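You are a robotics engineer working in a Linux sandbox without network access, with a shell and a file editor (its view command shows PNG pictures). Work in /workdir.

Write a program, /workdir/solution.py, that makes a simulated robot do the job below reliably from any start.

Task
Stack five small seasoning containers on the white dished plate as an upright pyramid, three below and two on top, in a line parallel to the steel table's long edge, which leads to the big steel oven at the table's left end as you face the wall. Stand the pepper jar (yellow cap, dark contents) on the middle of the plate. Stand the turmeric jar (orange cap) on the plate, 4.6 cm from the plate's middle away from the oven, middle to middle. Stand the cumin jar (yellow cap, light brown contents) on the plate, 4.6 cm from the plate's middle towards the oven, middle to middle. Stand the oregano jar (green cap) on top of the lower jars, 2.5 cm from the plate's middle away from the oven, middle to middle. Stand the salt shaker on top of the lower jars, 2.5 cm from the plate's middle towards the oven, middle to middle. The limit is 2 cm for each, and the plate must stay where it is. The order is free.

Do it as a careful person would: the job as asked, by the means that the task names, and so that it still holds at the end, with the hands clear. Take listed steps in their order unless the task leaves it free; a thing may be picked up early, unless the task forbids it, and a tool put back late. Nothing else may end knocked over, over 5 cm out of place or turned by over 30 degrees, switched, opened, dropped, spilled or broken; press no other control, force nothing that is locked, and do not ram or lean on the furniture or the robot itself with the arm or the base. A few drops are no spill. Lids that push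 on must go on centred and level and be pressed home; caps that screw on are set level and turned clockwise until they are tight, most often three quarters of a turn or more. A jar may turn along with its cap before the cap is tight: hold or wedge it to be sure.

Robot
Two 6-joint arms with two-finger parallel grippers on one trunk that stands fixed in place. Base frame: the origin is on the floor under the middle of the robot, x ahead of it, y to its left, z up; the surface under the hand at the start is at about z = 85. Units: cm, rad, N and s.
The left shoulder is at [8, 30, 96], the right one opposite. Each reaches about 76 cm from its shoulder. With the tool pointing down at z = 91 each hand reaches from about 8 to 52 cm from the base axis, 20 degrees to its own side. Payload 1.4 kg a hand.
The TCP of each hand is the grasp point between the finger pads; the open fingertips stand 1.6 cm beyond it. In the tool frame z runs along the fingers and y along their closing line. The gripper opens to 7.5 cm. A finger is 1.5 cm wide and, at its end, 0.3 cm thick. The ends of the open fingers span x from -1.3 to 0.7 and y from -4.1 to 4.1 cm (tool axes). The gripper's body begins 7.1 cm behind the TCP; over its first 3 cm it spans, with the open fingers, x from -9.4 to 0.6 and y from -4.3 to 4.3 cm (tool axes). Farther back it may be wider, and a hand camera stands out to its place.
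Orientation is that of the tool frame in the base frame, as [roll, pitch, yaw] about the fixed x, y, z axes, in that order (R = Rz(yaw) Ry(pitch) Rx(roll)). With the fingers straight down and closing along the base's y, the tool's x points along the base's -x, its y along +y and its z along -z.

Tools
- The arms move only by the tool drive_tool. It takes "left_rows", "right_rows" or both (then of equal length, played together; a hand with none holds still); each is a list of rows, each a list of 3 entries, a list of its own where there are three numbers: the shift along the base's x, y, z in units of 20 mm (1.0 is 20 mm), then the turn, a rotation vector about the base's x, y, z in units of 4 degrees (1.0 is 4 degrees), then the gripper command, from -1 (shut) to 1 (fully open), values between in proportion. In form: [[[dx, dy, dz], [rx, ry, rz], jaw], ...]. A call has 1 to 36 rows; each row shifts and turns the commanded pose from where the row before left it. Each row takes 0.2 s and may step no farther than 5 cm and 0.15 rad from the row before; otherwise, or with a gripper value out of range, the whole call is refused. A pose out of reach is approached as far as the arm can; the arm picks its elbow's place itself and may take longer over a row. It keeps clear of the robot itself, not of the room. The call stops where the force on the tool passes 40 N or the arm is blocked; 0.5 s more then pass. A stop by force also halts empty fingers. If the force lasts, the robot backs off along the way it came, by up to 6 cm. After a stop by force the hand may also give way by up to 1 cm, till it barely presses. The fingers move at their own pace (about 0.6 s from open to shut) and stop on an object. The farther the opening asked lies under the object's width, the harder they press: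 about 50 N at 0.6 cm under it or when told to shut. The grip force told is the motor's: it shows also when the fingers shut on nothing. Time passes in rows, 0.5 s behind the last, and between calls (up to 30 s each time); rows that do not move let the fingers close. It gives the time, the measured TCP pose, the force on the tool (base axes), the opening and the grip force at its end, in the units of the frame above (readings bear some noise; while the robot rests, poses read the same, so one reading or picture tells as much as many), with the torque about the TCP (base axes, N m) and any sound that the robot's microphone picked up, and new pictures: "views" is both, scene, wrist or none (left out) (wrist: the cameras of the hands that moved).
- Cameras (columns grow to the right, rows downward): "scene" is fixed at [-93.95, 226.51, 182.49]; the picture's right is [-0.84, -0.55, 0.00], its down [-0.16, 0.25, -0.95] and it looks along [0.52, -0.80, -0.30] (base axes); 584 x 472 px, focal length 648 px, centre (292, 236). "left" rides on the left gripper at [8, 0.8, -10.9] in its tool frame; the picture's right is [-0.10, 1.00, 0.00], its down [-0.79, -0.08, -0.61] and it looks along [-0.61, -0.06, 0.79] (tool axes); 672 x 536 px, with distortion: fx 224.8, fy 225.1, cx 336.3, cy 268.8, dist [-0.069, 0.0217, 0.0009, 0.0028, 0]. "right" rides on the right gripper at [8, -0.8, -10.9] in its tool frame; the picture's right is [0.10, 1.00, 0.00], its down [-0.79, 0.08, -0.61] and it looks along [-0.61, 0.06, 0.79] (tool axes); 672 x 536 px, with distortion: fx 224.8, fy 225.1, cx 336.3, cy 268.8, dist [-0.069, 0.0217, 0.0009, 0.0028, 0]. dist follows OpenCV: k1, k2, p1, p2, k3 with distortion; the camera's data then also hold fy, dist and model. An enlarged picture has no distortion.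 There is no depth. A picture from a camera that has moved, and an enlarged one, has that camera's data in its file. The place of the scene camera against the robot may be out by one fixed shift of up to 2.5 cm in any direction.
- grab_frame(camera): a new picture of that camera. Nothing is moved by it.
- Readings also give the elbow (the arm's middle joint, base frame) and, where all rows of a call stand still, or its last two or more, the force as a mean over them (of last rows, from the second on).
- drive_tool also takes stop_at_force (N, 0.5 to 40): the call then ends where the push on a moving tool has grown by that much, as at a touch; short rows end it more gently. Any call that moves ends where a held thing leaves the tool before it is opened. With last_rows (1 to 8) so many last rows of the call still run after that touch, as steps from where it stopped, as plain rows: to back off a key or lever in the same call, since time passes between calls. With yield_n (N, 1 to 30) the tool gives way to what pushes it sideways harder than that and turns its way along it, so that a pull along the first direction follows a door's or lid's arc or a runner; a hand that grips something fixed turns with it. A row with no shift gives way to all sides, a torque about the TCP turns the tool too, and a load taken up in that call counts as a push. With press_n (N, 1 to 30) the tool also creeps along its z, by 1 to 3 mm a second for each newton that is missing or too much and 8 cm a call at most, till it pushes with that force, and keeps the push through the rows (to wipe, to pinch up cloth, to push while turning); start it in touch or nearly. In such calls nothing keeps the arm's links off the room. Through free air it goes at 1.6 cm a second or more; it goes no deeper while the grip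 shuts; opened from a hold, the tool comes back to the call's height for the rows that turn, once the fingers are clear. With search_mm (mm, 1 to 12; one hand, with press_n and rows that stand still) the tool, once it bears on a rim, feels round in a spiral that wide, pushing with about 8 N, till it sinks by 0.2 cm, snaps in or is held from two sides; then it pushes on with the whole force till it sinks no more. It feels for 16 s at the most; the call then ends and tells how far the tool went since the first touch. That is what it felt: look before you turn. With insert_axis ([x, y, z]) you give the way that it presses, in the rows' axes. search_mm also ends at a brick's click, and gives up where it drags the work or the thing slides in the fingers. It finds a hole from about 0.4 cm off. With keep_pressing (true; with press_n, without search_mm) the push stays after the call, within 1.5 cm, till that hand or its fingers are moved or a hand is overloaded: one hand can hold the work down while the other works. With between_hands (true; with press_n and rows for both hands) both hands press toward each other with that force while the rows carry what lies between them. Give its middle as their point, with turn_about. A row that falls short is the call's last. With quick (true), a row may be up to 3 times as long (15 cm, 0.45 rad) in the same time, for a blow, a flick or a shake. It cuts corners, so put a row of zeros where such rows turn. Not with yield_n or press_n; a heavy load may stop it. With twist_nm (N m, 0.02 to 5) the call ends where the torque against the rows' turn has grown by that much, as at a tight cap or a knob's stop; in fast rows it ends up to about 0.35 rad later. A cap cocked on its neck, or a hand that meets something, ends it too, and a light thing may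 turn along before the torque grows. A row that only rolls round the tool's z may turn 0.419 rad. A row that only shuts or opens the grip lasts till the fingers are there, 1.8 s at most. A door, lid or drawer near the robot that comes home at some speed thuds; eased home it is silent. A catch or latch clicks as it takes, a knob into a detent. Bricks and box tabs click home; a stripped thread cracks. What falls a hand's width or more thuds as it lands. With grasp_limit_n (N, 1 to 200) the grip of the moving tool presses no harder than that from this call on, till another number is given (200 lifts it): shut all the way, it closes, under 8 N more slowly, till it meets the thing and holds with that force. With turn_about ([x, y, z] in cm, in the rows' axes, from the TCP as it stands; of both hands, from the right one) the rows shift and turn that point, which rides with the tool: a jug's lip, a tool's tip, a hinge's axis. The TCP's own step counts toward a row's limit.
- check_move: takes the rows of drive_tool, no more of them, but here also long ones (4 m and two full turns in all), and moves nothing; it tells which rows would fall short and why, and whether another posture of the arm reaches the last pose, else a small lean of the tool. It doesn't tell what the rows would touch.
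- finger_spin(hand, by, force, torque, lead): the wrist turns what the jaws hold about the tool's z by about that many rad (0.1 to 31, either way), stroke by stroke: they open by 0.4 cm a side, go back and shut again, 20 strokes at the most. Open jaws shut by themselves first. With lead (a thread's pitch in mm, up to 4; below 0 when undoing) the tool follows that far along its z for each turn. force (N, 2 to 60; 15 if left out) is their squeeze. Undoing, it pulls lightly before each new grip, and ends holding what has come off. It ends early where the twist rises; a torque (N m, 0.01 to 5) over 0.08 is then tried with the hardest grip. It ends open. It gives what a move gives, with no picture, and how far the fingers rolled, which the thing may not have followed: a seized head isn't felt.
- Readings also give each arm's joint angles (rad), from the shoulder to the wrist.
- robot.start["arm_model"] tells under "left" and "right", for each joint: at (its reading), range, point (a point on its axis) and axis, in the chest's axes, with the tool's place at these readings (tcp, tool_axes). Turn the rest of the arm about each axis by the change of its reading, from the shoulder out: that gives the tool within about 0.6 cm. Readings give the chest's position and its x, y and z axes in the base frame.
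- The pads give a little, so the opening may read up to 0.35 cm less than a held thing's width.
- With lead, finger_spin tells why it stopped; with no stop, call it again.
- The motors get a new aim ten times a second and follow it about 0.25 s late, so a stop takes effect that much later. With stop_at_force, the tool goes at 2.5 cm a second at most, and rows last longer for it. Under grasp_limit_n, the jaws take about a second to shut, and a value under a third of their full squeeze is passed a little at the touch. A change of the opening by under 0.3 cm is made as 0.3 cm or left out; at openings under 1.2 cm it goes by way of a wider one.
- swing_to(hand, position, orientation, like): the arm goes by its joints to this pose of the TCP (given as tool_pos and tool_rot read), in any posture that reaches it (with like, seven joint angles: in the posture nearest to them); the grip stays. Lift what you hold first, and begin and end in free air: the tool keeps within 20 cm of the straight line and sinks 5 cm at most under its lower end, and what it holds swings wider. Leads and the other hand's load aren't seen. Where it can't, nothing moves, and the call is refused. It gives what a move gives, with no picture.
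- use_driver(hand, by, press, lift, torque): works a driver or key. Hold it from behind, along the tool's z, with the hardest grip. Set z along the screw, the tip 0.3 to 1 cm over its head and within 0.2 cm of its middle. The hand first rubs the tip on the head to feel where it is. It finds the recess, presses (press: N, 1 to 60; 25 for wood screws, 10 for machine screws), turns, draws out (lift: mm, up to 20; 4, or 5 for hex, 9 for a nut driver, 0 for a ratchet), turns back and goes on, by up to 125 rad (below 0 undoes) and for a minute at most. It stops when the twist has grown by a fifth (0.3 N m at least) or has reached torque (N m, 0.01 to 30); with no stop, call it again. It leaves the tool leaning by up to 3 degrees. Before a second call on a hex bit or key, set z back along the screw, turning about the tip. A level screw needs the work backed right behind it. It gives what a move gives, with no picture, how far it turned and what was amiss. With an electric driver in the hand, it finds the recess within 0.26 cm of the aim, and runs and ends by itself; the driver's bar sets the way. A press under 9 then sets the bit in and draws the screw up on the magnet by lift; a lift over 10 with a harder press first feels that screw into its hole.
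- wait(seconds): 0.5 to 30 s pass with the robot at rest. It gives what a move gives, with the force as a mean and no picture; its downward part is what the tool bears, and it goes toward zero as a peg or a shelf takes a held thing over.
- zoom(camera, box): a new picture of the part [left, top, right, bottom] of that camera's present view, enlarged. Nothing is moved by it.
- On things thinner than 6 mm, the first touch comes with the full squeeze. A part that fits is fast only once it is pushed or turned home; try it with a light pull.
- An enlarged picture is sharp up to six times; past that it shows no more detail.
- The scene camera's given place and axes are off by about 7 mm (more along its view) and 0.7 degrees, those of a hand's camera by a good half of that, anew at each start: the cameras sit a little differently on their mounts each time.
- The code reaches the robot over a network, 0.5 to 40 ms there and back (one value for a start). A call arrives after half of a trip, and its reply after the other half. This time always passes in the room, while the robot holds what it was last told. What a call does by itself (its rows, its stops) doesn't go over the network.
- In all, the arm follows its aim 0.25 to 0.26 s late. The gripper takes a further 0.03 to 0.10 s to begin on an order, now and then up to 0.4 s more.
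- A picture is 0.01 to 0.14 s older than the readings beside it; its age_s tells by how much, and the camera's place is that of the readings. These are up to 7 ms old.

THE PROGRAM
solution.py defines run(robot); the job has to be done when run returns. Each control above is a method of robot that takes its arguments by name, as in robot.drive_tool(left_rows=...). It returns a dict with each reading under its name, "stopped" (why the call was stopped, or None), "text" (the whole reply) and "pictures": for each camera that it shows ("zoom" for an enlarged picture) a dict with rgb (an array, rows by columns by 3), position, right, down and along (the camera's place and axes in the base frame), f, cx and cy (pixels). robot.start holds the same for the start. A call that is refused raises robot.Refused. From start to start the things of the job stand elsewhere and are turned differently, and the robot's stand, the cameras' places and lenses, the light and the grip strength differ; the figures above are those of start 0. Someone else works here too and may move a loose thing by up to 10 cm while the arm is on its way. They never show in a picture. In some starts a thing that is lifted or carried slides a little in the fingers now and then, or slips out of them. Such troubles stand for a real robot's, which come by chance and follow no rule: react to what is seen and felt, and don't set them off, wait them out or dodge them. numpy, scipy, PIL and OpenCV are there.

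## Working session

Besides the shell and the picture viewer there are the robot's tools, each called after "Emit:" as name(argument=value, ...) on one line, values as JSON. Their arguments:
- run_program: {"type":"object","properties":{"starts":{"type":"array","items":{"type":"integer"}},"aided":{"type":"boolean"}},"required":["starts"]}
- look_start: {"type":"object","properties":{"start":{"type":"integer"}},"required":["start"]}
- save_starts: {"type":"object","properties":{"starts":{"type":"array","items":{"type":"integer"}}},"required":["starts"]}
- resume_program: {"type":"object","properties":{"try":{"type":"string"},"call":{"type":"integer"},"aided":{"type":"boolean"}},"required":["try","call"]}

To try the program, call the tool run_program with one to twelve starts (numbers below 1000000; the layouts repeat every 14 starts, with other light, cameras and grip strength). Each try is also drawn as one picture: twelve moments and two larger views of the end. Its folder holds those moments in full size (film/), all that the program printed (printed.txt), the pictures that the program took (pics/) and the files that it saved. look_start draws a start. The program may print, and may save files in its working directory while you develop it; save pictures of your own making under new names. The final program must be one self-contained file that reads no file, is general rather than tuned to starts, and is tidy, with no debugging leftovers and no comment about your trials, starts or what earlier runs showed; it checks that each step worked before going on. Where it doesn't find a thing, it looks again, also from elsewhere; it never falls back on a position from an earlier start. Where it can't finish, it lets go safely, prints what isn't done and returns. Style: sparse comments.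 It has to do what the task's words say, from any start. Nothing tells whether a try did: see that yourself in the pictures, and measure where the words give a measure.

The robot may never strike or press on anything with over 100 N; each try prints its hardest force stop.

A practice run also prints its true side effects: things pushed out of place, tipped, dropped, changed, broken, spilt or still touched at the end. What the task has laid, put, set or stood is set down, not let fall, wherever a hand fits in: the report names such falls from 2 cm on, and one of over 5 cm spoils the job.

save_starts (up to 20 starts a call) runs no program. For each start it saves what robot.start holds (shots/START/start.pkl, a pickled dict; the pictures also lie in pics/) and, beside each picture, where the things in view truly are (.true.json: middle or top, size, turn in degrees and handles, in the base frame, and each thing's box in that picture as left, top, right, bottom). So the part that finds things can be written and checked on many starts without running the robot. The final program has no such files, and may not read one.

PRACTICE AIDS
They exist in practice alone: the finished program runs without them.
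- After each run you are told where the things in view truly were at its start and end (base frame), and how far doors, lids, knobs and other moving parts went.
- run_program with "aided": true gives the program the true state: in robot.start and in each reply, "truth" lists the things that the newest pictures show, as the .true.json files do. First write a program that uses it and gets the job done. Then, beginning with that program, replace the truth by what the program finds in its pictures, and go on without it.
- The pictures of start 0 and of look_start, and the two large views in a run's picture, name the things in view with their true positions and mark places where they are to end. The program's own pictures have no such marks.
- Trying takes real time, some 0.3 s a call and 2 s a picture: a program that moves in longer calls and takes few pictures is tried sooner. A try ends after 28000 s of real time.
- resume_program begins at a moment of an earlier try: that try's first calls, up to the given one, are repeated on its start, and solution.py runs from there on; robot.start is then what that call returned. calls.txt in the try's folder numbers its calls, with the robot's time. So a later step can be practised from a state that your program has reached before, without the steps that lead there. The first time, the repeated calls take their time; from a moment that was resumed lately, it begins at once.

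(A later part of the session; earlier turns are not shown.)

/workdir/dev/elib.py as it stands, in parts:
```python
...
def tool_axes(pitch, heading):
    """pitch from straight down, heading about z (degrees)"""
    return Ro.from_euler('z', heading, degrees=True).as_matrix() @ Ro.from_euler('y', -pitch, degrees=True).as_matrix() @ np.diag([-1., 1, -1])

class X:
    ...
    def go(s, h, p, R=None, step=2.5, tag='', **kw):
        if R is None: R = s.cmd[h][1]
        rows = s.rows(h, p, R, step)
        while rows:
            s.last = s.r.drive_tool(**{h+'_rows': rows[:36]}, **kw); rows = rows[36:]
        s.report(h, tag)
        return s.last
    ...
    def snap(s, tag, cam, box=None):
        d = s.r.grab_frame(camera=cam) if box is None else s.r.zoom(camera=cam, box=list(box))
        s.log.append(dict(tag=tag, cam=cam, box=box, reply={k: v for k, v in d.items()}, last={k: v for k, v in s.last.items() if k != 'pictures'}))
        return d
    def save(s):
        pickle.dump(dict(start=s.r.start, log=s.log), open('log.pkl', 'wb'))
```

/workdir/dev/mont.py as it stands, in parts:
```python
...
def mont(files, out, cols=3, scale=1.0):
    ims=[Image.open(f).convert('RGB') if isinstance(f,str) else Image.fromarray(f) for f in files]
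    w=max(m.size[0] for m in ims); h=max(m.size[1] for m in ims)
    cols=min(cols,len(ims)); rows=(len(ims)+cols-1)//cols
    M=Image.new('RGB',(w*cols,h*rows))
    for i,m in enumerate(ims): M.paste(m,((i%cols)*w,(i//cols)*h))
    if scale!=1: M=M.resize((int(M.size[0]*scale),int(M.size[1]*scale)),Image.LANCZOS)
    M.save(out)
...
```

View /tmp/a.png

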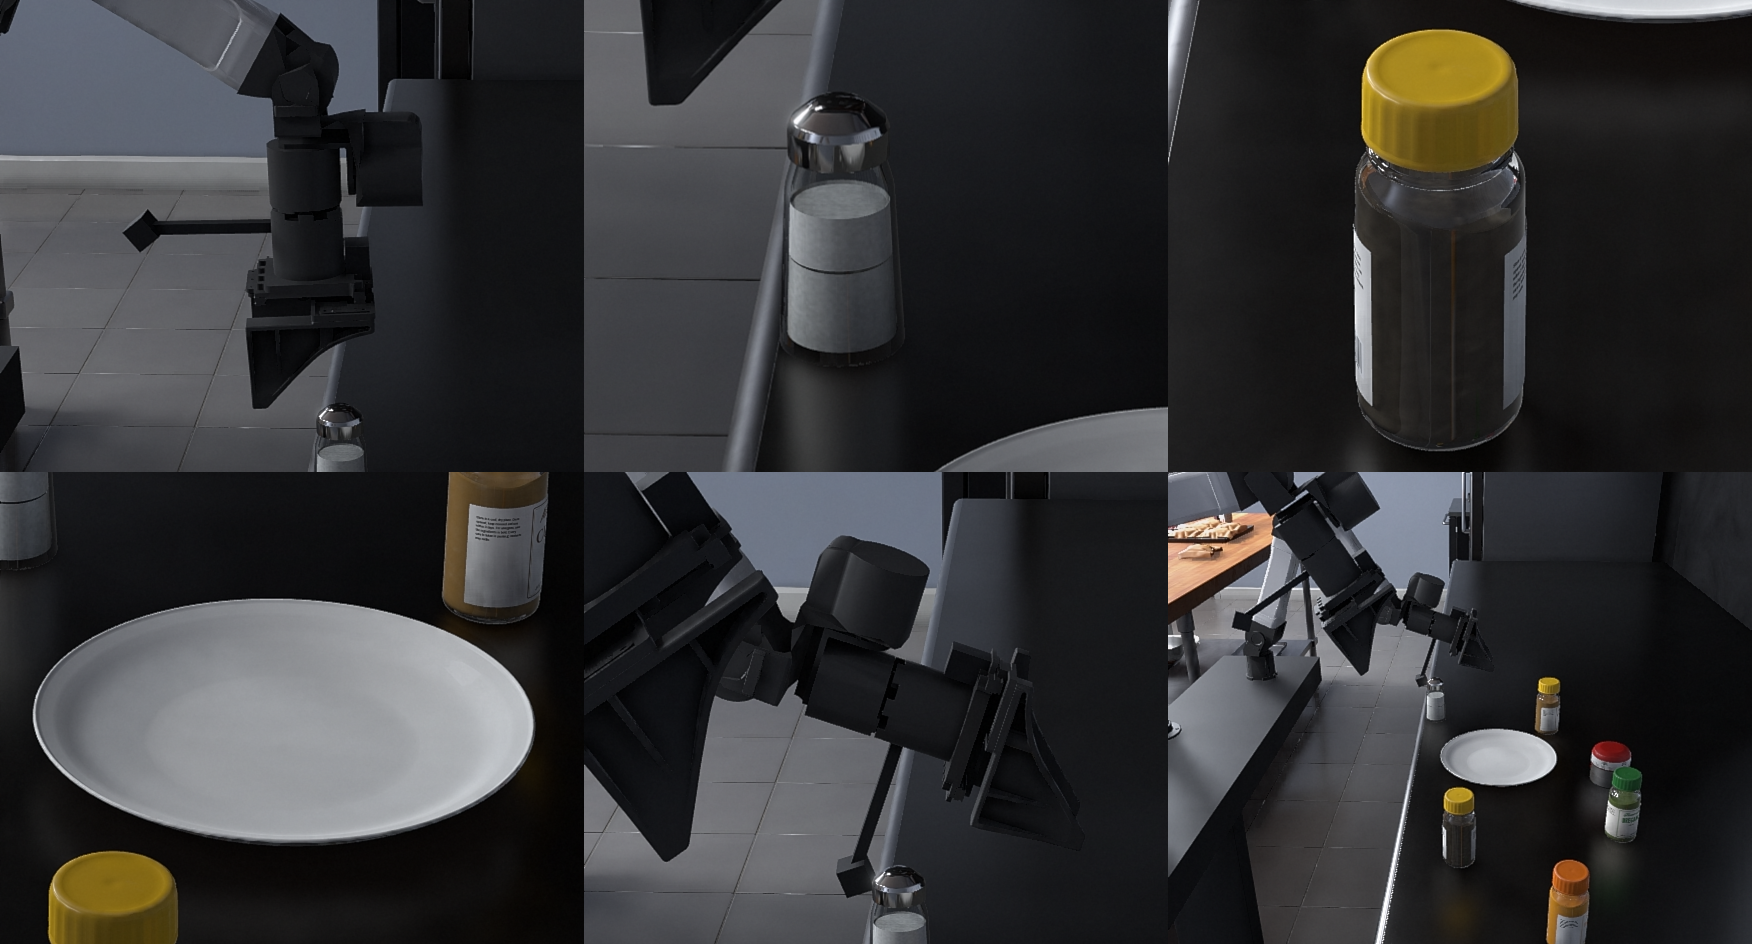

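View /tmp/b.png

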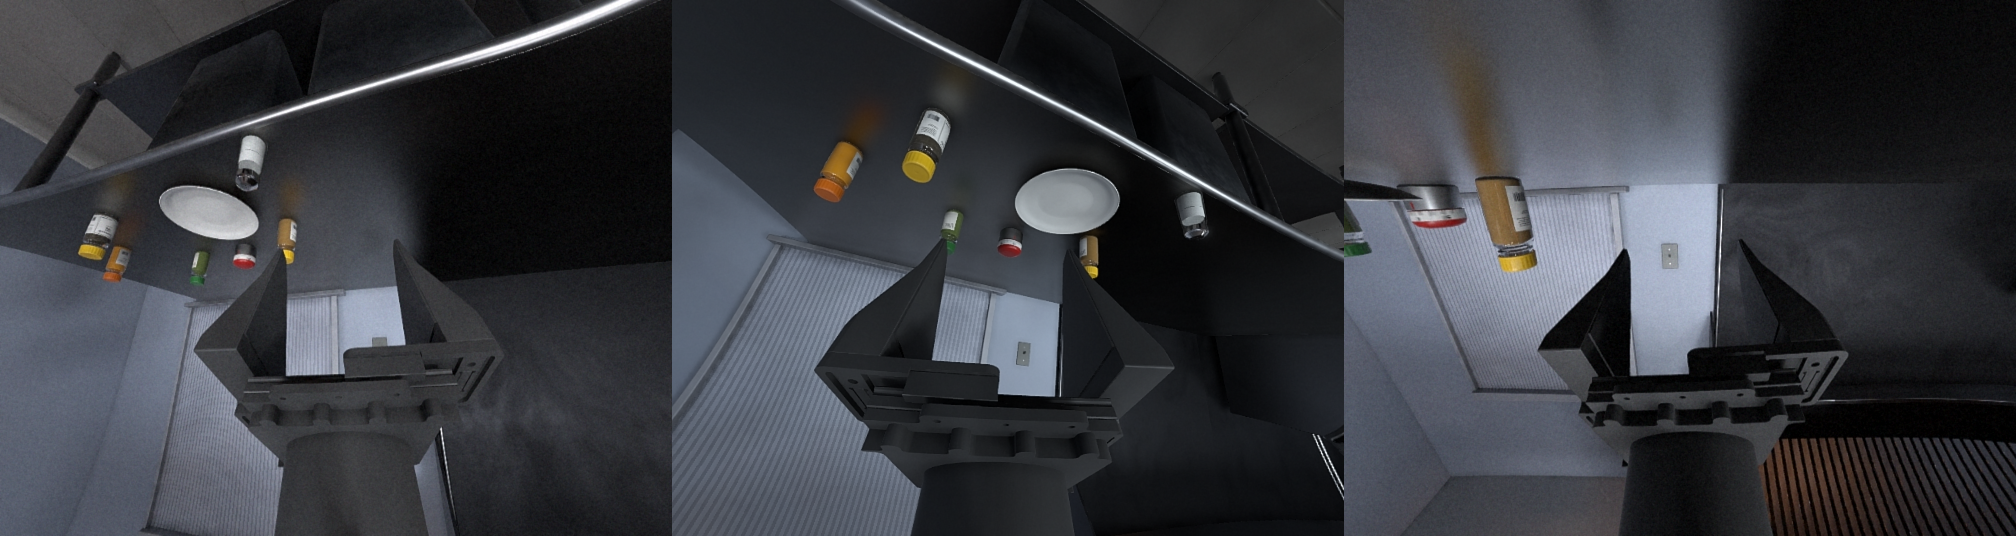

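```bash
cd /workdir; cat > dev/kin.py <<'E'
import numpy as np
SHOULDER_Y={'left':30.,'right':-30.}
def axes(pitch, heading):
    t, p = np.radians(pitch), np.radians(heading)
    ct, st, cp, sp = np.cos(t), np.sin(t), np.cos(p), np.sin(p)
    o = np.zeros_like(ct*cp)
    x = np.stack([-ct*cp, -ct*sp, -st+o], -1)
    y = np.stack([-sp+o, cp+o, o], -1)
    z = np.stack([st*cp, st*sp, -ct+o], -1)
    return np.stack([x, y, z], -1)
def ik(hand, p, R):
    L1, L2, L3 = 26.39, 25.22, 7.37
    w = p + R @ np.array([-4.3, 0, -16.7]) - [6, SHOULDER_Y[hand], 96]
    az = np.arctan2(w[..., 1], w[..., 0]); c, s = np.cos(az), np.sin(az)
    out = np.stack([c, s, 0*c], -1); side = np.stack([-s, c, 0*c], -1)
    z = R[..., 2]
    yaw = np.arcsin((z*side).sum(-1))
    tot = np.arctan2((z*out).sum(-1), z[..., 2]) % (2*np.pi)
    roll = np.arctan2((R[..., 0]*side).sum(-1), (R[..., 1]*side).sum(-1))
    r = np.hypot(w[..., 0], w[..., 1]) - 2 - L3*np.sin(tot); h = w[..., 2] - L3*np.cos(tot)
    d = np.hypot(r, h)
    bend = np.arccos(np.clip((d*d-L1*L1-L2*L2)/(2*L1*L2), -1, 1))
    q1 = np.arctan2(r, h) - np.arctan2(L2*np.sin(bend), L1+L2*np.cos(bend))
    q3 = bend + 0.240
    return np.stack([az, q1, q3, tot-q1-q3, yaw, roll], -1), L1+L2-d
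if __name__=='__main__':
    from scipy.spatial.transform import Rotation as Ro
    np.set_printoptions(precision=3,suppress=True)
    print(ik('left',np.array([40.07, 25.07, 110.24]),Ro.from_euler('xyz',[3.14, 0.515, 2.889]).as_matrix()), [0.129, 0.066, 0.0, 1.293, 1.271, 1.511, -0.108])
    print(ik('right',np.array([27.32, -58.48, 88.72]),Ro.from_euler('xyz',[-3.126, 0.007, 3.136]).as_matrix()), [-0.834, 0.461, 0.0, 1.627, 1.038, 1.578, -0.829])
    print(ik('left',np.array([39.67,30.08,100.9]),axes(0,0)))
    print(axes(30,-15), Ro.from_euler('xyz',[3.14, 0.515, 2.889]).as_matrix())
E
python3 dev/kin.py
cat dev/elib.py > solution.py; sed '/^if __name__/,$d' dev/kin.py >> solution.py; cat >> solution.py <<'E'

def run(robot):
    x = X(robot)
    plate = [t for t in robot.start['truth'] if t['name'] == 'side plate'][0]['centre']
    rng = np.random.default_rng(1)
    for h, sg in (('left', 1), ('right', -1)):
        p, R = x.cmd[h]
        x.go(h, p+[0, 0, 11], tag='up')
        x.go(h, [36, 32*sg, 112], tool_axes(35, -15*sg), tag='survey')
        x.snap('survey', h)
    for h, sg in (('left', 1), ('right', -1)):
        n = 0
        while n < 16:
            pitch = rng.uniform(20, 72); head = -sg*rng.uniform(-15, 70); dist = rng.uniform(0, 25); z = rng.uniform(105, 118)
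            a = np.radians(head+rng.uniform(-20, 20))
            p = np.array([plate[0]-dist*np.cos(a), plate[1]-dist*np.sin(a), z]); R = axes(pitch, head)
            p0, R0 = x.cmd[h]
            w = Ro.from_matrix(R@R0.T).as_rotvec(); u = np.linspace(0, 1, 12)[:, None]
            q, slack = ik(h, p0+u*(p-p0), Ro.from_rotvec(u*w).as_matrix()@R0)
            if slack.min() < 1.5 or abs(q[:, 3:5]).max() > 1.4 or abs(q[:, 5]).max() > 1.8 or p[1]*sg < -10: continue
            n += 1
            x.go(h, p, R, tag='view')
            x.snap('view', h)
        x.go(h, [38, 20*sg, 110], tool_axes(45, -15*sg), tag='back')
        x.go(h, [36, 32*sg, 112], tool_axes(35, -15*sg), tag='survey')
        x.snap('survey', h)
        for j in (0.3, -0.3, -1, 1):
            x.jaw[h] = j
            x.go(h, x.cmd[h][0], tag='jaw'); x.go(h, x.cmd[h][0], tag='jaw')
            x.snap('jaw', h)
        x.snap('jawzoom', h, [230, 190, 450, 366])
    x.save()
E
```

```text
(array([-0.128,  0.063,  1.298,  1.269, -0.06 ,  0.108]), np.float64(7.046102807246534)) [0.129, 0.066, 0.0, 1.293, 1.271, 1.511, -0.108]
(array([-0.836,  0.458,  1.628,  1.039, -0.005, -0.831]), np.float64(11.93491319734386)) [-0.834, 0.461, 0.0, 1.627, 1.038, 1.578, -0.829]
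(array([0.002, 0.441, 1.165, 1.535, 0.   , 0.002]), np.float64(5.424419318448194))
[[-0.837  0.259  0.483]
 [ 0.224  0.966 -0.129]
 [-0.5    0.    -0.866]] [[-0.843  0.249  0.477]
 [ 0.217  0.968 -0.122]
 [-0.493  0.001 -0.87 ]]
```

Emit:
run_program(starts=[2,6,13], aided=true)

```text
start 2: the program ran to its end; ended at 90 s after 102 calls; force stops 0; side effects: none; picture: runs/004_start2/film.png
truly, at the start (base frame, cm): spice jar middle [49.6, -10.8, 90.0], turned 1.0 degrees; side plate middle [50.2, 7.3, 86.0], turned -90.0 degrees; spice jar middle [55.7, -22.3, 90.0], turned 95.0 degrees; spice jar middle [59.4, 22.1, 90.0], turned -174.0 degrees; spice jar middle [69.9, -2.0, 90.0], turned 5.0 degrees; salt shaker middle [60.0, 31.7, 89.4], turned -161.0 degrees; lid middle [55.7, -22.3, 94.4], turned 95.0 degrees; lid middle [59.4, 22.1, 94.4], turned -174.0 degrees; lid middle [49.6, -10.8, 94.4], turned 1.0 degrees; dial middle [73.0, 8.6, 89.8], turned to 0.0 degrees (shut 0.0, open 355.0); kitchen timer middle [73.0, 8.6, 86.7], turned -90.0 degrees; lid middle [69.9, -2.0, 94.4], turned 5.0 degrees
truly, at the end (base frame, cm): spice jar middle [49.6, -10.8, 90.0], turned 1.0 degrees; side plate middle [50.2, 7.3, 86.0], turned -90.0 degrees; spice jar middle [55.7, -22.3, 90.0], turned 95.0 degrees; spice jar middle [59.4, 22.1, 90.0], turned -174.0 degrees; spice jar middle [69.9, -2.0, 90.0], turned 5.0 degrees; steel table top top [61.6, 45.0, 85.0], turned -90.0 degrees; salt shaker middle [60.0, 31.7, 89.4], turned -161.0 degrees; lid middle [55.7, -22.3, 94.4], turned 95.0 degrees; lid middle [59.4, 22.1, 94.4], turned -174.0 degrees; lid middle [49.6, -10.8, 94.4], turned 1.0 degrees
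truly, parts that move: dial turns from 0 (shut) to 355 (open) degrees: 0 at the start, 0 to 0 on the way, 0 at the end
23  0.33 -0.06] rot [ 0.06 -0.25 -0.22] F [2.8, 4.8, 4.4] w 7.51 0.0 
view right t 61.1 cmd [ 34.45   4.28 109.95] err [-0.18 -0.22 -0.12] rot [-0.3   0.47  0.05] F [-0.4, -1.1, -0.4] w 7.51 0.0 
view right t 62.6 cmd [ 41.66   4.25 114.89] err [-0.2  -0.    0.12] rot [ 0.15 -0.35 -0.45] F [-5.0, -3.9, -5.7] w 7.51 0.0 
view right t 64.4 cmd [ 38.33   6.16 106.66] err [-0.03 -0.11  0.34] rot [ 0.22 -0.2   0.24] F [-5.0, -9.4, -6.7] w 7.51 0.1 
view right t 65.9 cmd [ 33.49  -3.31 112.87] err [-0.18  0.41 -0.27] rot [0.16 0.3  0.12] F [1.4, 3.7, 4.2] w 7.51 0.1 
view right t 67.6 cmd [ 43.75   4.12 115.18] err [-0.38 -0.12 -0.07] rot [-0.09  0.2  -0.46] F [-7.3, -6.1, -7.9] w 7.51 0.1 
view right t 69.2 cmd [ 46.86   7.56 105.6 ] err [-0.24 -0.09  0.1 ] rot [0.03 0.13 0.39] F [-6.9, -10.9, -5.8] w 7.51 0.1 
view right t 71.7 cmd [ 30.75  -0.95 117.2 ] err [ 0.04  0.1  -0.03] rot [ 0.07 -0.01 -0.43] F [2.8, 4.9, 5.8] w 7.51 0.1 
view right t 74.0 cmd [ 47.92  -0.28 105.28] err [-0.21 -0.1   0.26] rot [ 0.14 -0.39 -0.54] F [-10.0, -4.3, -6.5] w 7.51 0.0 
view right t 75.9 cmd [ 38.62 -12.44 113.71] err [ 0.1  -0.03 -0.11] rot [-0.6  -0.14  0.15] F [2.6, 1.3, 2.4] w 7.51 0.1 
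view right t 78.4 cmd [ 31.32   6.86 105.85] err [-0.14 -0.26  0.02] rot [-0.06 -0.05  0.1 ] F [-1.2, -7.7, -4.3] w 7.51 0.0 
back right t 81.3 cmd [ 38. -20. 110.] err [-0.21 -0.06 -0.11] rot [-0.06 -0.35 -0.33] F [-5.1, -0.8, -6.2] w 7.51 0.2 
survey right t 82.8 cmd [ 36. -32. 112.] err [-0.05  0.   -0.11] rot [-0.4  -0.41 -0.36] F [-1.5, 2.1, -1.9] w 7.51 0.0 
jaw right t 83.7 cmd [ 36. -32. 112.] err [-0.08  0.01 -0.07] rot [-0.39 -0.11 -0.18] F [-2.3, 1.6, -2.8] w 4.9 0.1 
jaw right t 84.4 cmd [ 36. -32. 112.] err [-0.08  0.01 -0.07] rot [-0.39 -0.11 -0.18] F [-2.9, 0.9, -3.3] w 4.9 0.1 
jaw right t 85.3 cmd [ 36. -32. 112.] err [-0.08  0.04 -0.07] rot [-0.39 -0.11 -0.07] F [-1.4, 1.1, -2.1] w 2.59 0.1 
jaw right t 86.1 cmd [ 36. -32. 112.] err [-0.08  0.04 -0.07] rot [-0.39 -0.11 -0.07] F [-1.6, 0.2, -1.6] w 2.59 0.1 
jaw right t 87.0 cmd [ 36. -32. 112.] err [-0.08  0.04 -0.07] rot [-0.39 -0.11 -0.07] F [-1.1, 0.4, -1.3] w 0.0 42.3 
jaw right t 87.7 cmd [ 36. -32. 112.] err [-0.08  0.04 -0.07] rot [-0.39 -0.11 -0.07] F [-0.6, 0.7, -1.7] w 0.0 42.3 
jaw right t 88.8 cmd [ 36. -32. 112.] err [-0.08  0.04 -0.06] rot [-0.39 -0.11 -0.07] F [-1.7, 0.8, -1.3] w 7.51 0.0 
jaw right t 89.5 cmd [ 36. -32. 112.] err [-0.08  0.04 -0.06] rot [-0.39 -0.11 -0.07] F [-1.2, 0.4, -0.8] w 7.51 0.1

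start 6: the program ran to its end; ended at 88 s after 102 calls; force stops 0; side effects: none; picture: runs/004_start6/film.png
truly, at the start (base frame, cm): spice jar middle [51.4, -22.4, 90.0], turned -90.0 degrees; side plate middle [56.6, 1.5, 86.0], turned -90.0 degrees; spice jar middle [64.0, -38.2, 90.0], turned 94.0 degrees; spice jar middle [49.9, 17.5, 90.0], turned -88.0 degrees; spice jar middle [67.3, -26.9, 90.0], turned -79.0 degrees; salt shaker middle [57.2, 26.5, 89.4], turned -19.0 degrees; lid middle [51.4, -22.4, 94.4], turned -90.0 degrees; lid middle [49.9, 17.5, 94.4], turned -88.0 degrees; lid middle [64.0, -38.2, 94.4], turned 94.0 degrees; lid middle [67.3, -26.9, 94.4], turned -79.0 degrees
truly, at the end (base frame, cm): spice jar middle [51.4, -22.4, 90.0], turned -90.0 degrees; side plate middle [56.6, 1.5, 86.0], turned -90.0 degrees; spice jar middle [64.0, -38.2, 90.0], turned 94.0 degrees; spice jar middle [49.9, 17.5, 90.0], turned -88.0 degrees; spice jar middle [67.3, -26.9, 90.0], turned -79.0 degrees; steel table top top [61.6, 40.0, 85.0], turned -90.0 degrees; salt shaker middle [57.2, 26.5, 89.4], turned -19.0 degrees; lid middle [51.4, -22.4, 94.4], turned -90.0 degrees; lid middle [49.9, 17.5, 94.4], turned -88.0 degrees; lid middle [64.0, -38.2, 94.4], turned 94.0 degrees; lid middle [67.3, -26.9, 94.4], turned -79.0 degrees
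truly, parts that move: dial turns from 0 (shut) to 355 (open) degrees: 0 at the start, 0 to 0 on the way, 0 at the end
.89  -9.11 112.87] err [0.03 0.3  0.05] rot [-0.05  0.23 -0.14] F [5.1, 5.3, 6.3] w 7.5 0.0 
view right t 61.0 cmd [ 50.15  -1.68 115.18] err [-0.3   0.15  0.38] rot [ 0.28 -0.31 -0.29] F [-6.6, -3.7, -7.2] w 7.5 0.1 
view right t 62.5 cmd [ 53.26   1.76 105.6 ] err [-0.2  -0.16 -0.03] rot [-0.12  0.45  0.41] F [-2.5, -3.6, -1.6] w 7.5 0.1 
view right t 64.9 cmd [ 37.15  -6.75 117.2 ] err [0.08 0.39 0.18] rot [ 0.3  -0.27 -0.32] F [2.8, 2.9, 3.7] w 7.5 0.0 
view right t 66.6 cmd [ 45.02 -18.24 113.71] err [-0.34  0.17  0.06] rot [-0.26 -0.06 -0.49] F [-3.4, 1.7, -1.8] w 7.5 0.0 
view right t 68.9 cmd [ 37.72   1.06 105.85] err [-0.3  -0.35 -0.25] rot [-0.74  0.89  0.4 ] F [-1.7, -3.9, -2.1] w 7.5 0.3 
view right t 70.7 cmd [ 42.99  -5.93 108.25] err [-0.42  0.22  0.21] rot [ 0.39 -0.16  0.14] F [-6.5, -4.6, -6.3] w 7.5 0.0 
view right t 72.4 cmd [ 43.06  -4.03 105.85] err [-0.11  0.3  -0.13] rot [-0.27  0.71 -0.37] F [4.3, 4.3, 2.2] w 7.5 0.0 
view right t 74.3 cmd [ 38.4   -7.11 108.47] err [-0.25  0.    0.08] rot [ 0.13 -0.14  0.33] F [-5.5, -4.8, -5.2] w 7.5 0.1 
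view right t 75.4 cmd [ 45.78  -6.62 107.77] err [-0.44  0.33  0.6 ] rot [ 0.03 -0.37  0.52] F [1.8, 1.7, 3.5] w 7.5 0.0 
view right t 77.0 cmd [ 41.03   1.92 111.48] err [-0.21  0.    0.25] rot [ 0.41 -0.15  0.24] F [-2.7, -5.2, -5.6] w 7.5 0.0 
back right t 79.3 cmd [ 38. -20. 110.] err [-0.31  0.16 -0.04] rot [-0.37  0.34  0.01] F [1.9, 2.6, 2.8] w 7.5 0.0 
survey right t 80.8 cmd [ 36. -32. 112.] err [-0.24  0.26  0.01] rot [-0.43 -0.3  -0.25] F [0.0, 2.2, -0.4] w 7.5 0.0 
jaw right t 81.7 cmd [ 36. -32. 112.] err [-0.26  0.19  0.  ] rot [-0.16 -0.05 -0.42] F [-2.3, 1.4, -3.7] w 4.9 0.1 
jaw right t 82.4 cmd [ 36. -32. 112.] err [-0.26  0.19  0.  ] rot [-0.16 -0.05 -0.42] F [-1.7, 2.0, -2.8] w 4.9 0.1 
jaw right t 83.4 cmd [ 36. -32. 112.] err [-0.26  0.18  0.01] rot [-0.25 -0.08 -0.08] F [0.1, 1.1, -0.7] w 2.6 0.0 
jaw right t 84.1 cmd [ 36. -32. 112.] err [-0.26  0.18  0.01] rot [-0.25 -0.08 -0.2 ] F [-1.3, 1.7, -0.5] w 2.6 0.0 
jaw right t 85.0 cmd [ 36. -32. 112.] err [-0.26  0.21  0.01] rot [-0.25 -0.08 -0.08] F [0.3, 1.1, 0.4] w 0.0 43.1 
jaw right t 85.7 cmd [ 36. -32. 112.] err [-0.26  0.21  0.01] rot [-0.25 -0.08 -0.08] F [-0.3, 0.4, -0.4] w 0.0 43.3 
jaw right t 86.8 cmd [ 36. -32. 112.] err [-0.26  0.24  0.02] rot [-0.04 -0.14 -0.06] F [0.1, -0.3, -0.2] w 7.5 0.1 
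jaw right t 87.5 cmd [ 36. -32. 112.] err [-0.26  0.24  0.02] rot [-0.04 -0.14 -0.06] F [-0.1, -0.2, 0.7] w 7.5 0.1

start 13: the program ran to its end; ended at 92 s after 102 calls; force stops 0; side effects: none; picture: runs/004_start13/film.png
truly, at the start (base frame, cm): spice jar middle [55.4, -4.8, 90.0], turned -92.0 degrees; side plate middle [50.1, 13.5, 86.0], turned -90.0 degrees; spice jar middle [65.3, -15.5, 90.0], turned -6.0 degrees; spice jar middle [62.0, 35.9, 90.0], turned -86.0 degrees; spice jar middle [63.6, -22.3, 90.0], turned -91.0 degrees; steel table top top [61.6, 50.0, 85.0], turned -90.0 degrees; salt shaker middle [47.3, 31.9, 89.4], turned 24.0 degrees; lid middle [62.0, 35.9, 94.4], turned -86.0 degrees; lid middle [63.6, -22.3, 94.4], turned -91.0 degrees; lid middle [65.3, -15.5, 94.4], turned -6.0 degrees; lid middle [55.4, -4.8, 94.4], turned -92.0 degrees; dial middle [76.3, 10.0, 89.8], turned to 0.0 degrees (shut 0.0, open 355.0); kitchen timer middle [76.3, 10.0, 86.7], turned -90.0 degrees
truly, at the end (base frame, cm): spice jar middle [55.4, -4.8, 90.0], turned -92.0 degrees; side plate middle [50.1, 13.5, 86.0], turned -90.0 degrees; spice jar middle [65.3, -15.5, 90.0], turned -6.0 degrees; spice jar middle [62.0, 35.9, 90.0], turned -86.0 degrees; spice jar middle [63.6, -22.3, 90.0], turned -91.0 degrees; steel table top top [61.6, 50.0, 85.0], turned -90.0 degrees; salt shaker middle [47.3, 31.9, 89.4], turned 24.0 degrees; lid middle [62.0, 35.9, 94.4], turned -86.0 degrees; lid middle [63.6, -22.3, 94.4], turned -91.0 degrees; lid middle [55.4, -4.8, 94.4], turned -92.0 degrees; lid middle [65.3, -15.5, 94.4], turned -6.0 degrees
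truly, parts that move: dial turns from 0 (shut) to 355 (open) degrees: 0 at the start, 0 to 0 on the way, 0 at the end
-0.11  0.5 ] rot [ 0.12 -0.43 -0.29] F [-10.0, -6.7, -7.1] w 7.49 0.1 
view right t 62.1 cmd [ 38.52  -6.24 113.71] err [ 0.17  0.02 -0.01] rot [-0.56 -0.27  0.17] F [4.4, 2.8, 3.9] w 7.49 0.1 
view right t 63.8 cmd [ 36.49   6.07 108.25] err [-0.01 -0.35  0.3 ] rot [ 0.14 -0.25  0.44] F [-4.0, -7.1, -7.0] w 7.49 0.0 
view right t 65.6 cmd [ 36.56   7.97 105.85] err [ 0.14 -0.15 -0.36] rot [-0.48  0.46 -0.43] F [0.0, 0.0, -0.6] w 7.49 0.0 
view right t 67.7 cmd [ 31.9    4.89 108.47] err [-0.02 -0.31  0.16] rot [-0.07 -0.62  0.2 ] F [-4.6, -6.6, -7.6] w 7.49 0.1 
view right t 69.0 cmd [ 39.28   5.38 107.77] err [-0.24  0.03 -0.18] rot [-0.28  0.44  0.2 ] F [-2.4, -3.5, -3.3] w 7.49 0.1 
view right t 71.3 cmd [ 45.97  -2.12 108.62] err [-0.35 -0.08  0.49] rot [ 0.08 -0.16 -0.55] F [2.2, 1.2, 2.2] w 7.49 0.0 
view right t 72.9 cmd [ 47.25   9.47 106.35] err [-0.31 -0.21  0.5 ] rot [ 0.26 -0.61  0.34] F [-1.0, -2.7, -1.8] w 7.49 0.1 
view right t 75.1 cmd [ 28.15   6.13 105.03] err [ 0.05  0.08 -0.29] rot [-0.24 -0.16  0.22] F [1.7, 2.1, -0.4] w 7.49 0.1 
view right t 77.7 cmd [ 45.45  -4.99 114.22] err [-0.22 -0.19  0.14] rot [-0.25 -0.25 -0.57] F [-8.0, -2.1, -7.1] w 7.49 0.1 
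view right t 80.5 cmd [ 35.74   7.23 115.44] err [-0.15 -0.22  0.17] rot [ 0.17 -0.1   0.4 ] F [-0.9, -6.8, -6.6] w 7.49 0.0 
back right t 83.5 cmd [ 38. -20. 110.] err [0.17 0.16 0.09] rot [-0.03 -0.46 -0.22] F [-0.4, 0.9, -1.0] w 7.49 0.1 
survey right t 85.0 cmd [ 36. -32. 112.] err [-0.2  -0.11 -0.14] rot [-0.43 -0.3  -0.25] F [-2.4, 2.0, -3.5] w 7.49 0.1 
jaw right t 86.0 cmd [ 36. -32. 112.] err [-0.21 -0.1  -0.13] rot [-0.21 -0.06 -0.05] F [-3.2, 2.0, -4.0] w 4.9 0.0 
jaw right t 86.7 cmd [ 36. -32. 112.] err [-0.21 -0.1  -0.13] rot [-0.21 -0.06 -0.05] F [-1.9, 0.9, -2.8] w 4.9 0.0 
jaw right t 87.7 cmd [ 36. -32. 112.] err [-0.21 -0.11 -0.13] rot [-0.21 -0.06 -0.16] F [-2.1, 0.3, -3.3] w 2.59 0.1 
jaw right t 88.4 cmd [ 36. -32. 112.] err [-0.21 -0.11 -0.13] rot [-0.21 -0.06 -0.16] F [-2.6, 0.3, -3.3] w 2.59 0.2 
jaw right t 89.4 cmd [ 36. -32. 112.] err [-0.21 -0.08 -0.13] rot [-0.21 -0.06 -0.05] F [-2.3, 0.5, -3.7] w 0.0 38.9 
jaw right t 90.1 cmd [ 36. -32. 112.] err [-0.21 -0.08 -0.13] rot [-0.21 -0.06 -0.05] F [-2.1, 0.7, -2.1] w 0.0 39.5 
jaw right t 91.3 cmd [ 36. -32. 112.] err [-0.21 -0.09 -0.13] rot [-0.21 -0.06 -0.05] F [-1.4, 0.3, -3.3] w 7.49 0.1 
jaw right t 92.0 cmd [ 36. -32. 112.] err [-0.21 -0.09 -0.13] rot [-0.21 -0.06 -0.05] F [-3.2, 1.7, -2.8] w 7.49 0.1
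```

```bash
cd /workdir; cat > dev/v0.py <<'E'
import numpy as np, cv2, pickle, json, glob
from scipy.spatial.transform import Rotation as Ro
from scipy import ndimage
np.set_printoptions(precision=2, suppress=True, linewidth=170)
class Cam:
    def __init__(s, pic):
        s.rgb = pic['rgb']; s.p = np.array(pic['position'], float)
        s.R = Ro.from_matrix(np.array([pic['right'], pic['down'], pic['along']]).T).as_matrix()
        s.f = np.array([pic['f'], pic.get('fy', pic['f'])]); s.c = np.array([pic['cx'], pic['cy']])
        s.dist = np.array(pic.get('dist', np.zeros(5)), float)
    def proj(s, P):
        q = (np.asarray(P, float)-s.p)@s.R
        z = np.maximum(q[..., 2], 0.5)
        x, y = np.clip(q[..., 0]/z, -3, 3), np.clip(q[..., 1]/z, -3, 3)
        k1, k2, p1, p2, k3 = s.dist; r = x*x+y*y; g = 1+r*(k1+r*(k2+r*k3))
        return np.stack([x*g+2*p1*x*y+p2*(r+2*x*x), y*g+p1*(r+2*y*y)+2*p2*x*y], -1)*s.f+s.c
    def rays(s, uv):
        K = np.array([[s.f[0], 0, s.c[0]], [0, s.f[1], s.c[1]], [0, 0, 1]])
        n = cv2.undistortPointsIter(np.asarray(uv, float).reshape(-1, 1, 2), K, s.dist, None, None, (3, 30, 1e-6)).reshape(-1, 2)
        d = np.c_[n, np.ones(len(n))]@s.R.T
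        return d/np.linalg.norm(d, axis=1, keepdims=True)
def ring(c, r, z, n=64):
    a = np.linspace(0, 2*np.pi, n, endpoint=False)
    return np.stack([c[0]+r*np.cos(a), c[1]+r*np.sin(a), z+0*a], -1)
def truth_of(start):
    th = {}
    for c in ['scene', 'left', 'right']:
        for t in json.load(open(f'/workdir/shots/{start%14}/pics/000_{c}.true.json'))['things']:
            if 'centre' in t: th[(t['name'], tuple(t['centre']))] = t
    return list(th.values())
E
cat > dev/t1.py <<'E'
import sys; sys.path.insert(0,'/workdir/dev')
from v0 import *; from mont import mont
out=[]
for s in (2,6,13):
    L=pickle.load(open(f'runs/004_start{s}/log.pkl','rb'))['log']
    for i in (1,4,28):
        e=L[i]; c=Cam(list(e['reply']['pictures'].values())[0]); im=c.rgb.copy()
        for t in truth_of(s):
            if t['name']=='side plate': R=[(10,87)]
            elif t['name']=='spice jar': R=[(1.95,95.3),(2.15,85)]
            elif t['name']=='salt shaker': R=[(1.7,92.8),(2.1,85)]
            else: continue
            for r,z in R: cv2.polylines(im,[np.int32(c.proj(ring(t['centre'],r,z))*8)],True,(255,0,255),1,cv2.LINE_AA,3)
        out.append(im[:400])
mont(out,'/tmp/a.png',3,0.9)
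E
python3 dev/t1.py
```

```text
(no output)
```

View /tmp/a.png

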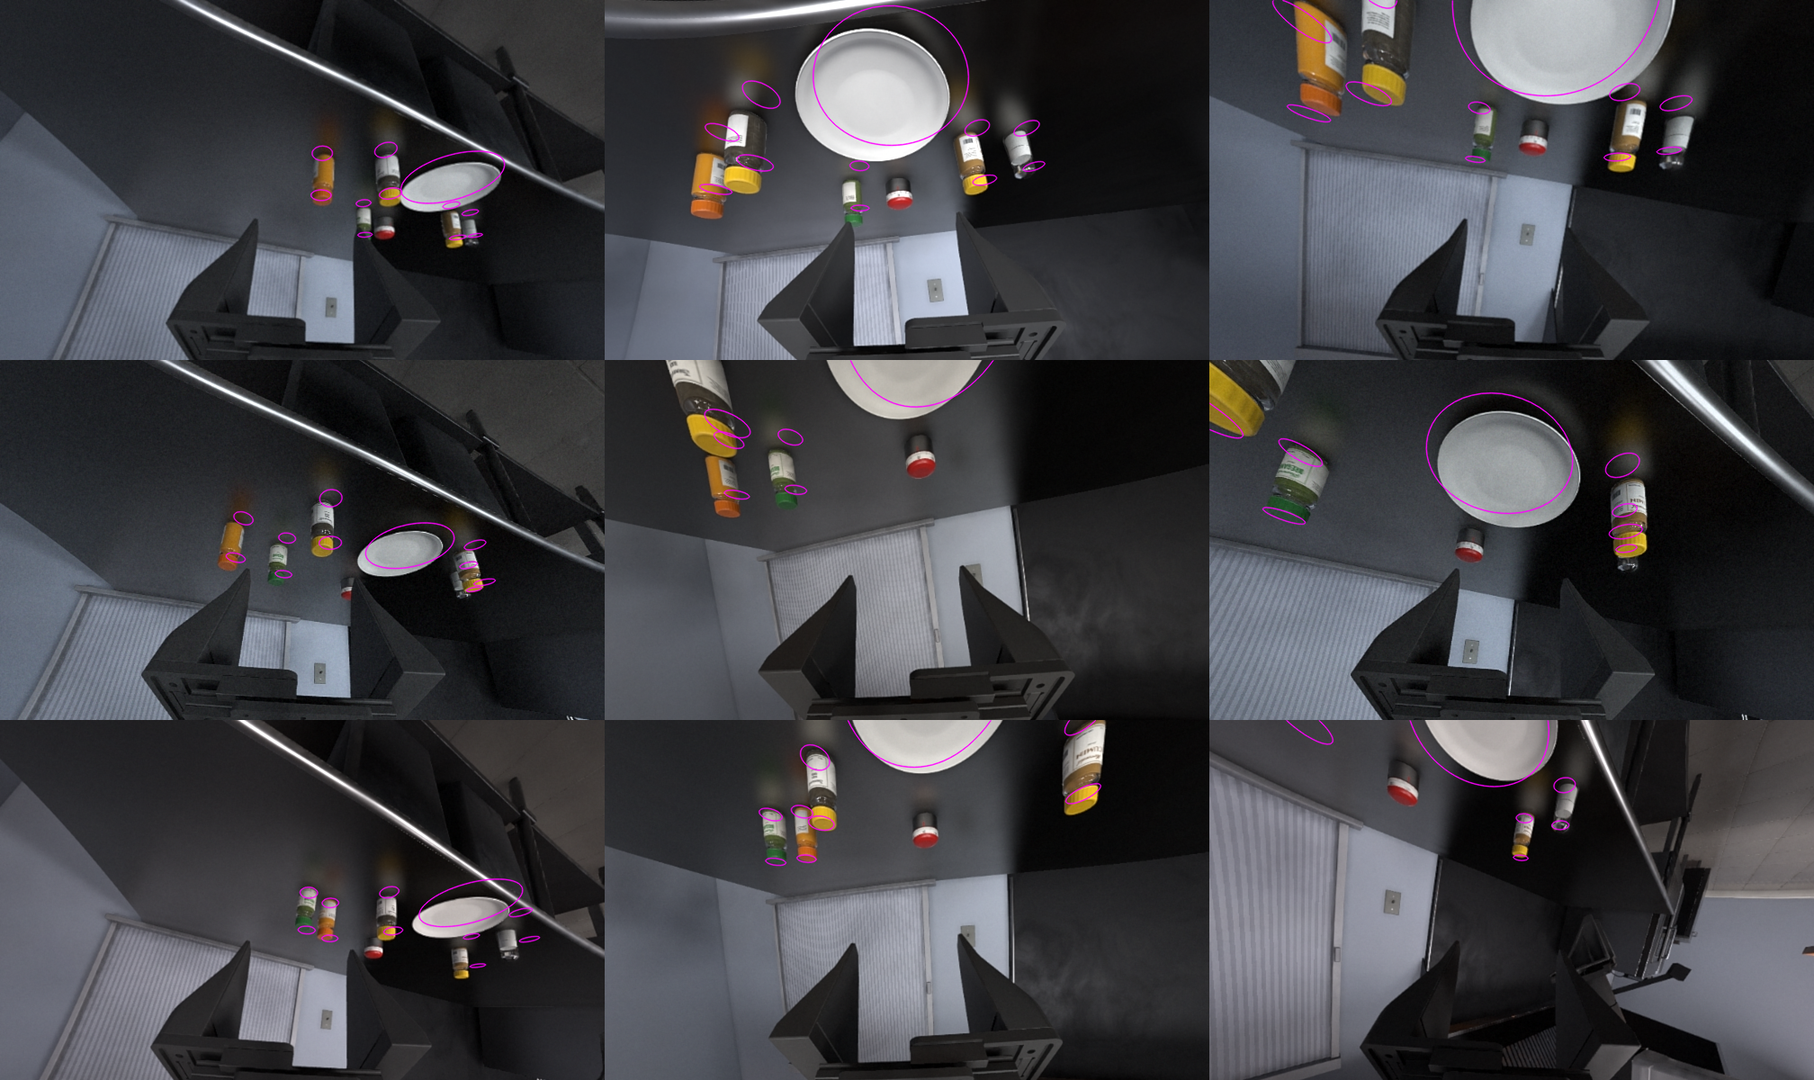

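```bash
cd /workdir; cat > dev/t2.py <<'E'
import sys; sys.path.insert(0,'/workdir/dev')
from v0 import *; from mont import mont
import matplotlib; matplotlib.use('Agg'); import matplotlib.pyplot as plt
H=[]
fig,ax=plt.subplots(2,3,figsize=(18,9))
for k,(s,h) in enumerate([(s,h) for h in('left','right') for s in (2,6,13)]):
    L=pickle.load(open(f'runs/004_start{s}/log.pkl','rb'))['log']; P=[]
    for e in L:
        if e['cam']!=h or e['tag']!='view': continue
        im=list(e['reply']['pictures'].values())[0]['rgb']
        hsv=cv2.cvtColor(cv2.GaussianBlur(im,(0,0),0.8).astype(np.float32)/255,cv2.COLOR_RGB2HSV)
        m=(hsv[...,1]>0.3)&(hsv[...,2]>0.15)&((hsv[...,0]<170)|(hsv[...,0]>330))
        P.append(np.c_[hsv[m],im[m]/255])
    P=np.concatenate(P); P=P[np.random.permutation(len(P))[:30000]]
    a=ax.flat[k]; a.scatter((P[:,0]+30)%360-30,P[:,1],c=P[:,3:],s=2); a.grid(); a.set_xticks(range(-20,160,10))
plt.tight_layout(); plt.savefig('/tmp/a.png',dpi=90)
E
python3 dev/t2.py
```

```text
Traceback (most recent call last):
  File "/workdir/dev/t2.py", line 3, in <module>
    import matplotlib; matplotlib.use('Agg'); import matplotlib.pyplot as plt
    ^^^^^^^^^^^^^^^^^
ModuleNotFoundError: No module named 'matplotlib'
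```

```bash
cd /workdir; cat > dev/t2.py <<'E'
import sys; sys.path.insert(0,'/workdir/dev')
from v0 import *; from mont import mont
out=[]
for k,(s,h) in enumerate([(s,h) for h in('left','right') for s in (2,6,13)]):
    L=pickle.load(open(f'runs/004_start{s}/log.pkl','rb'))['log']; P=[]
    for e in L:
        if e['cam']!=h or e['tag']!='view': continue
        im=list(e['reply']['pictures'].values())[0]['rgb']
        hsv=cv2.cvtColor(cv2.GaussianBlur(im,(0,0),0.8).astype(np.float32)/255,cv2.COLOR_RGB2HSV)
        m=(hsv[...,1]>0.3)&(hsv[...,2]>0.15)&((hsv[...,0]<170)|(hsv[...,0]>330))
        P.append(np.c_[hsv[m],im[m]])
    P=np.concatenate(P); P=P[np.random.permutation(len(P))[:60000]]
    C=np.full((320,720,3),255,np.uint8)
    for hh in range(-20,170,10): cv2.line(C,((hh+20)*4,0),((hh+20)*4,300),(220,220,220)); cv2.putText(C,str(hh),((hh+20)*4-8,315),0,0.35,(0,0,0))
    for ss in range(3,11): cv2.line(C,(0,400-ss*40),(720,400-ss*40),(220,220,220)); cv2.putText(C,str(ss/10),(690,400-ss*40+10),0,0.35,(0,0,0))
    C[np.clip((400-P[:,1]*400).astype(int),0,319),np.clip((((P[:,0]+30)%360-10)*4).astype(int),0,719)]=P[:,3:]
    out.append(C)
mont(out,'/tmp/a.png',2,1)
E
python3 dev/t2.py
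```

```text
(no output)
```

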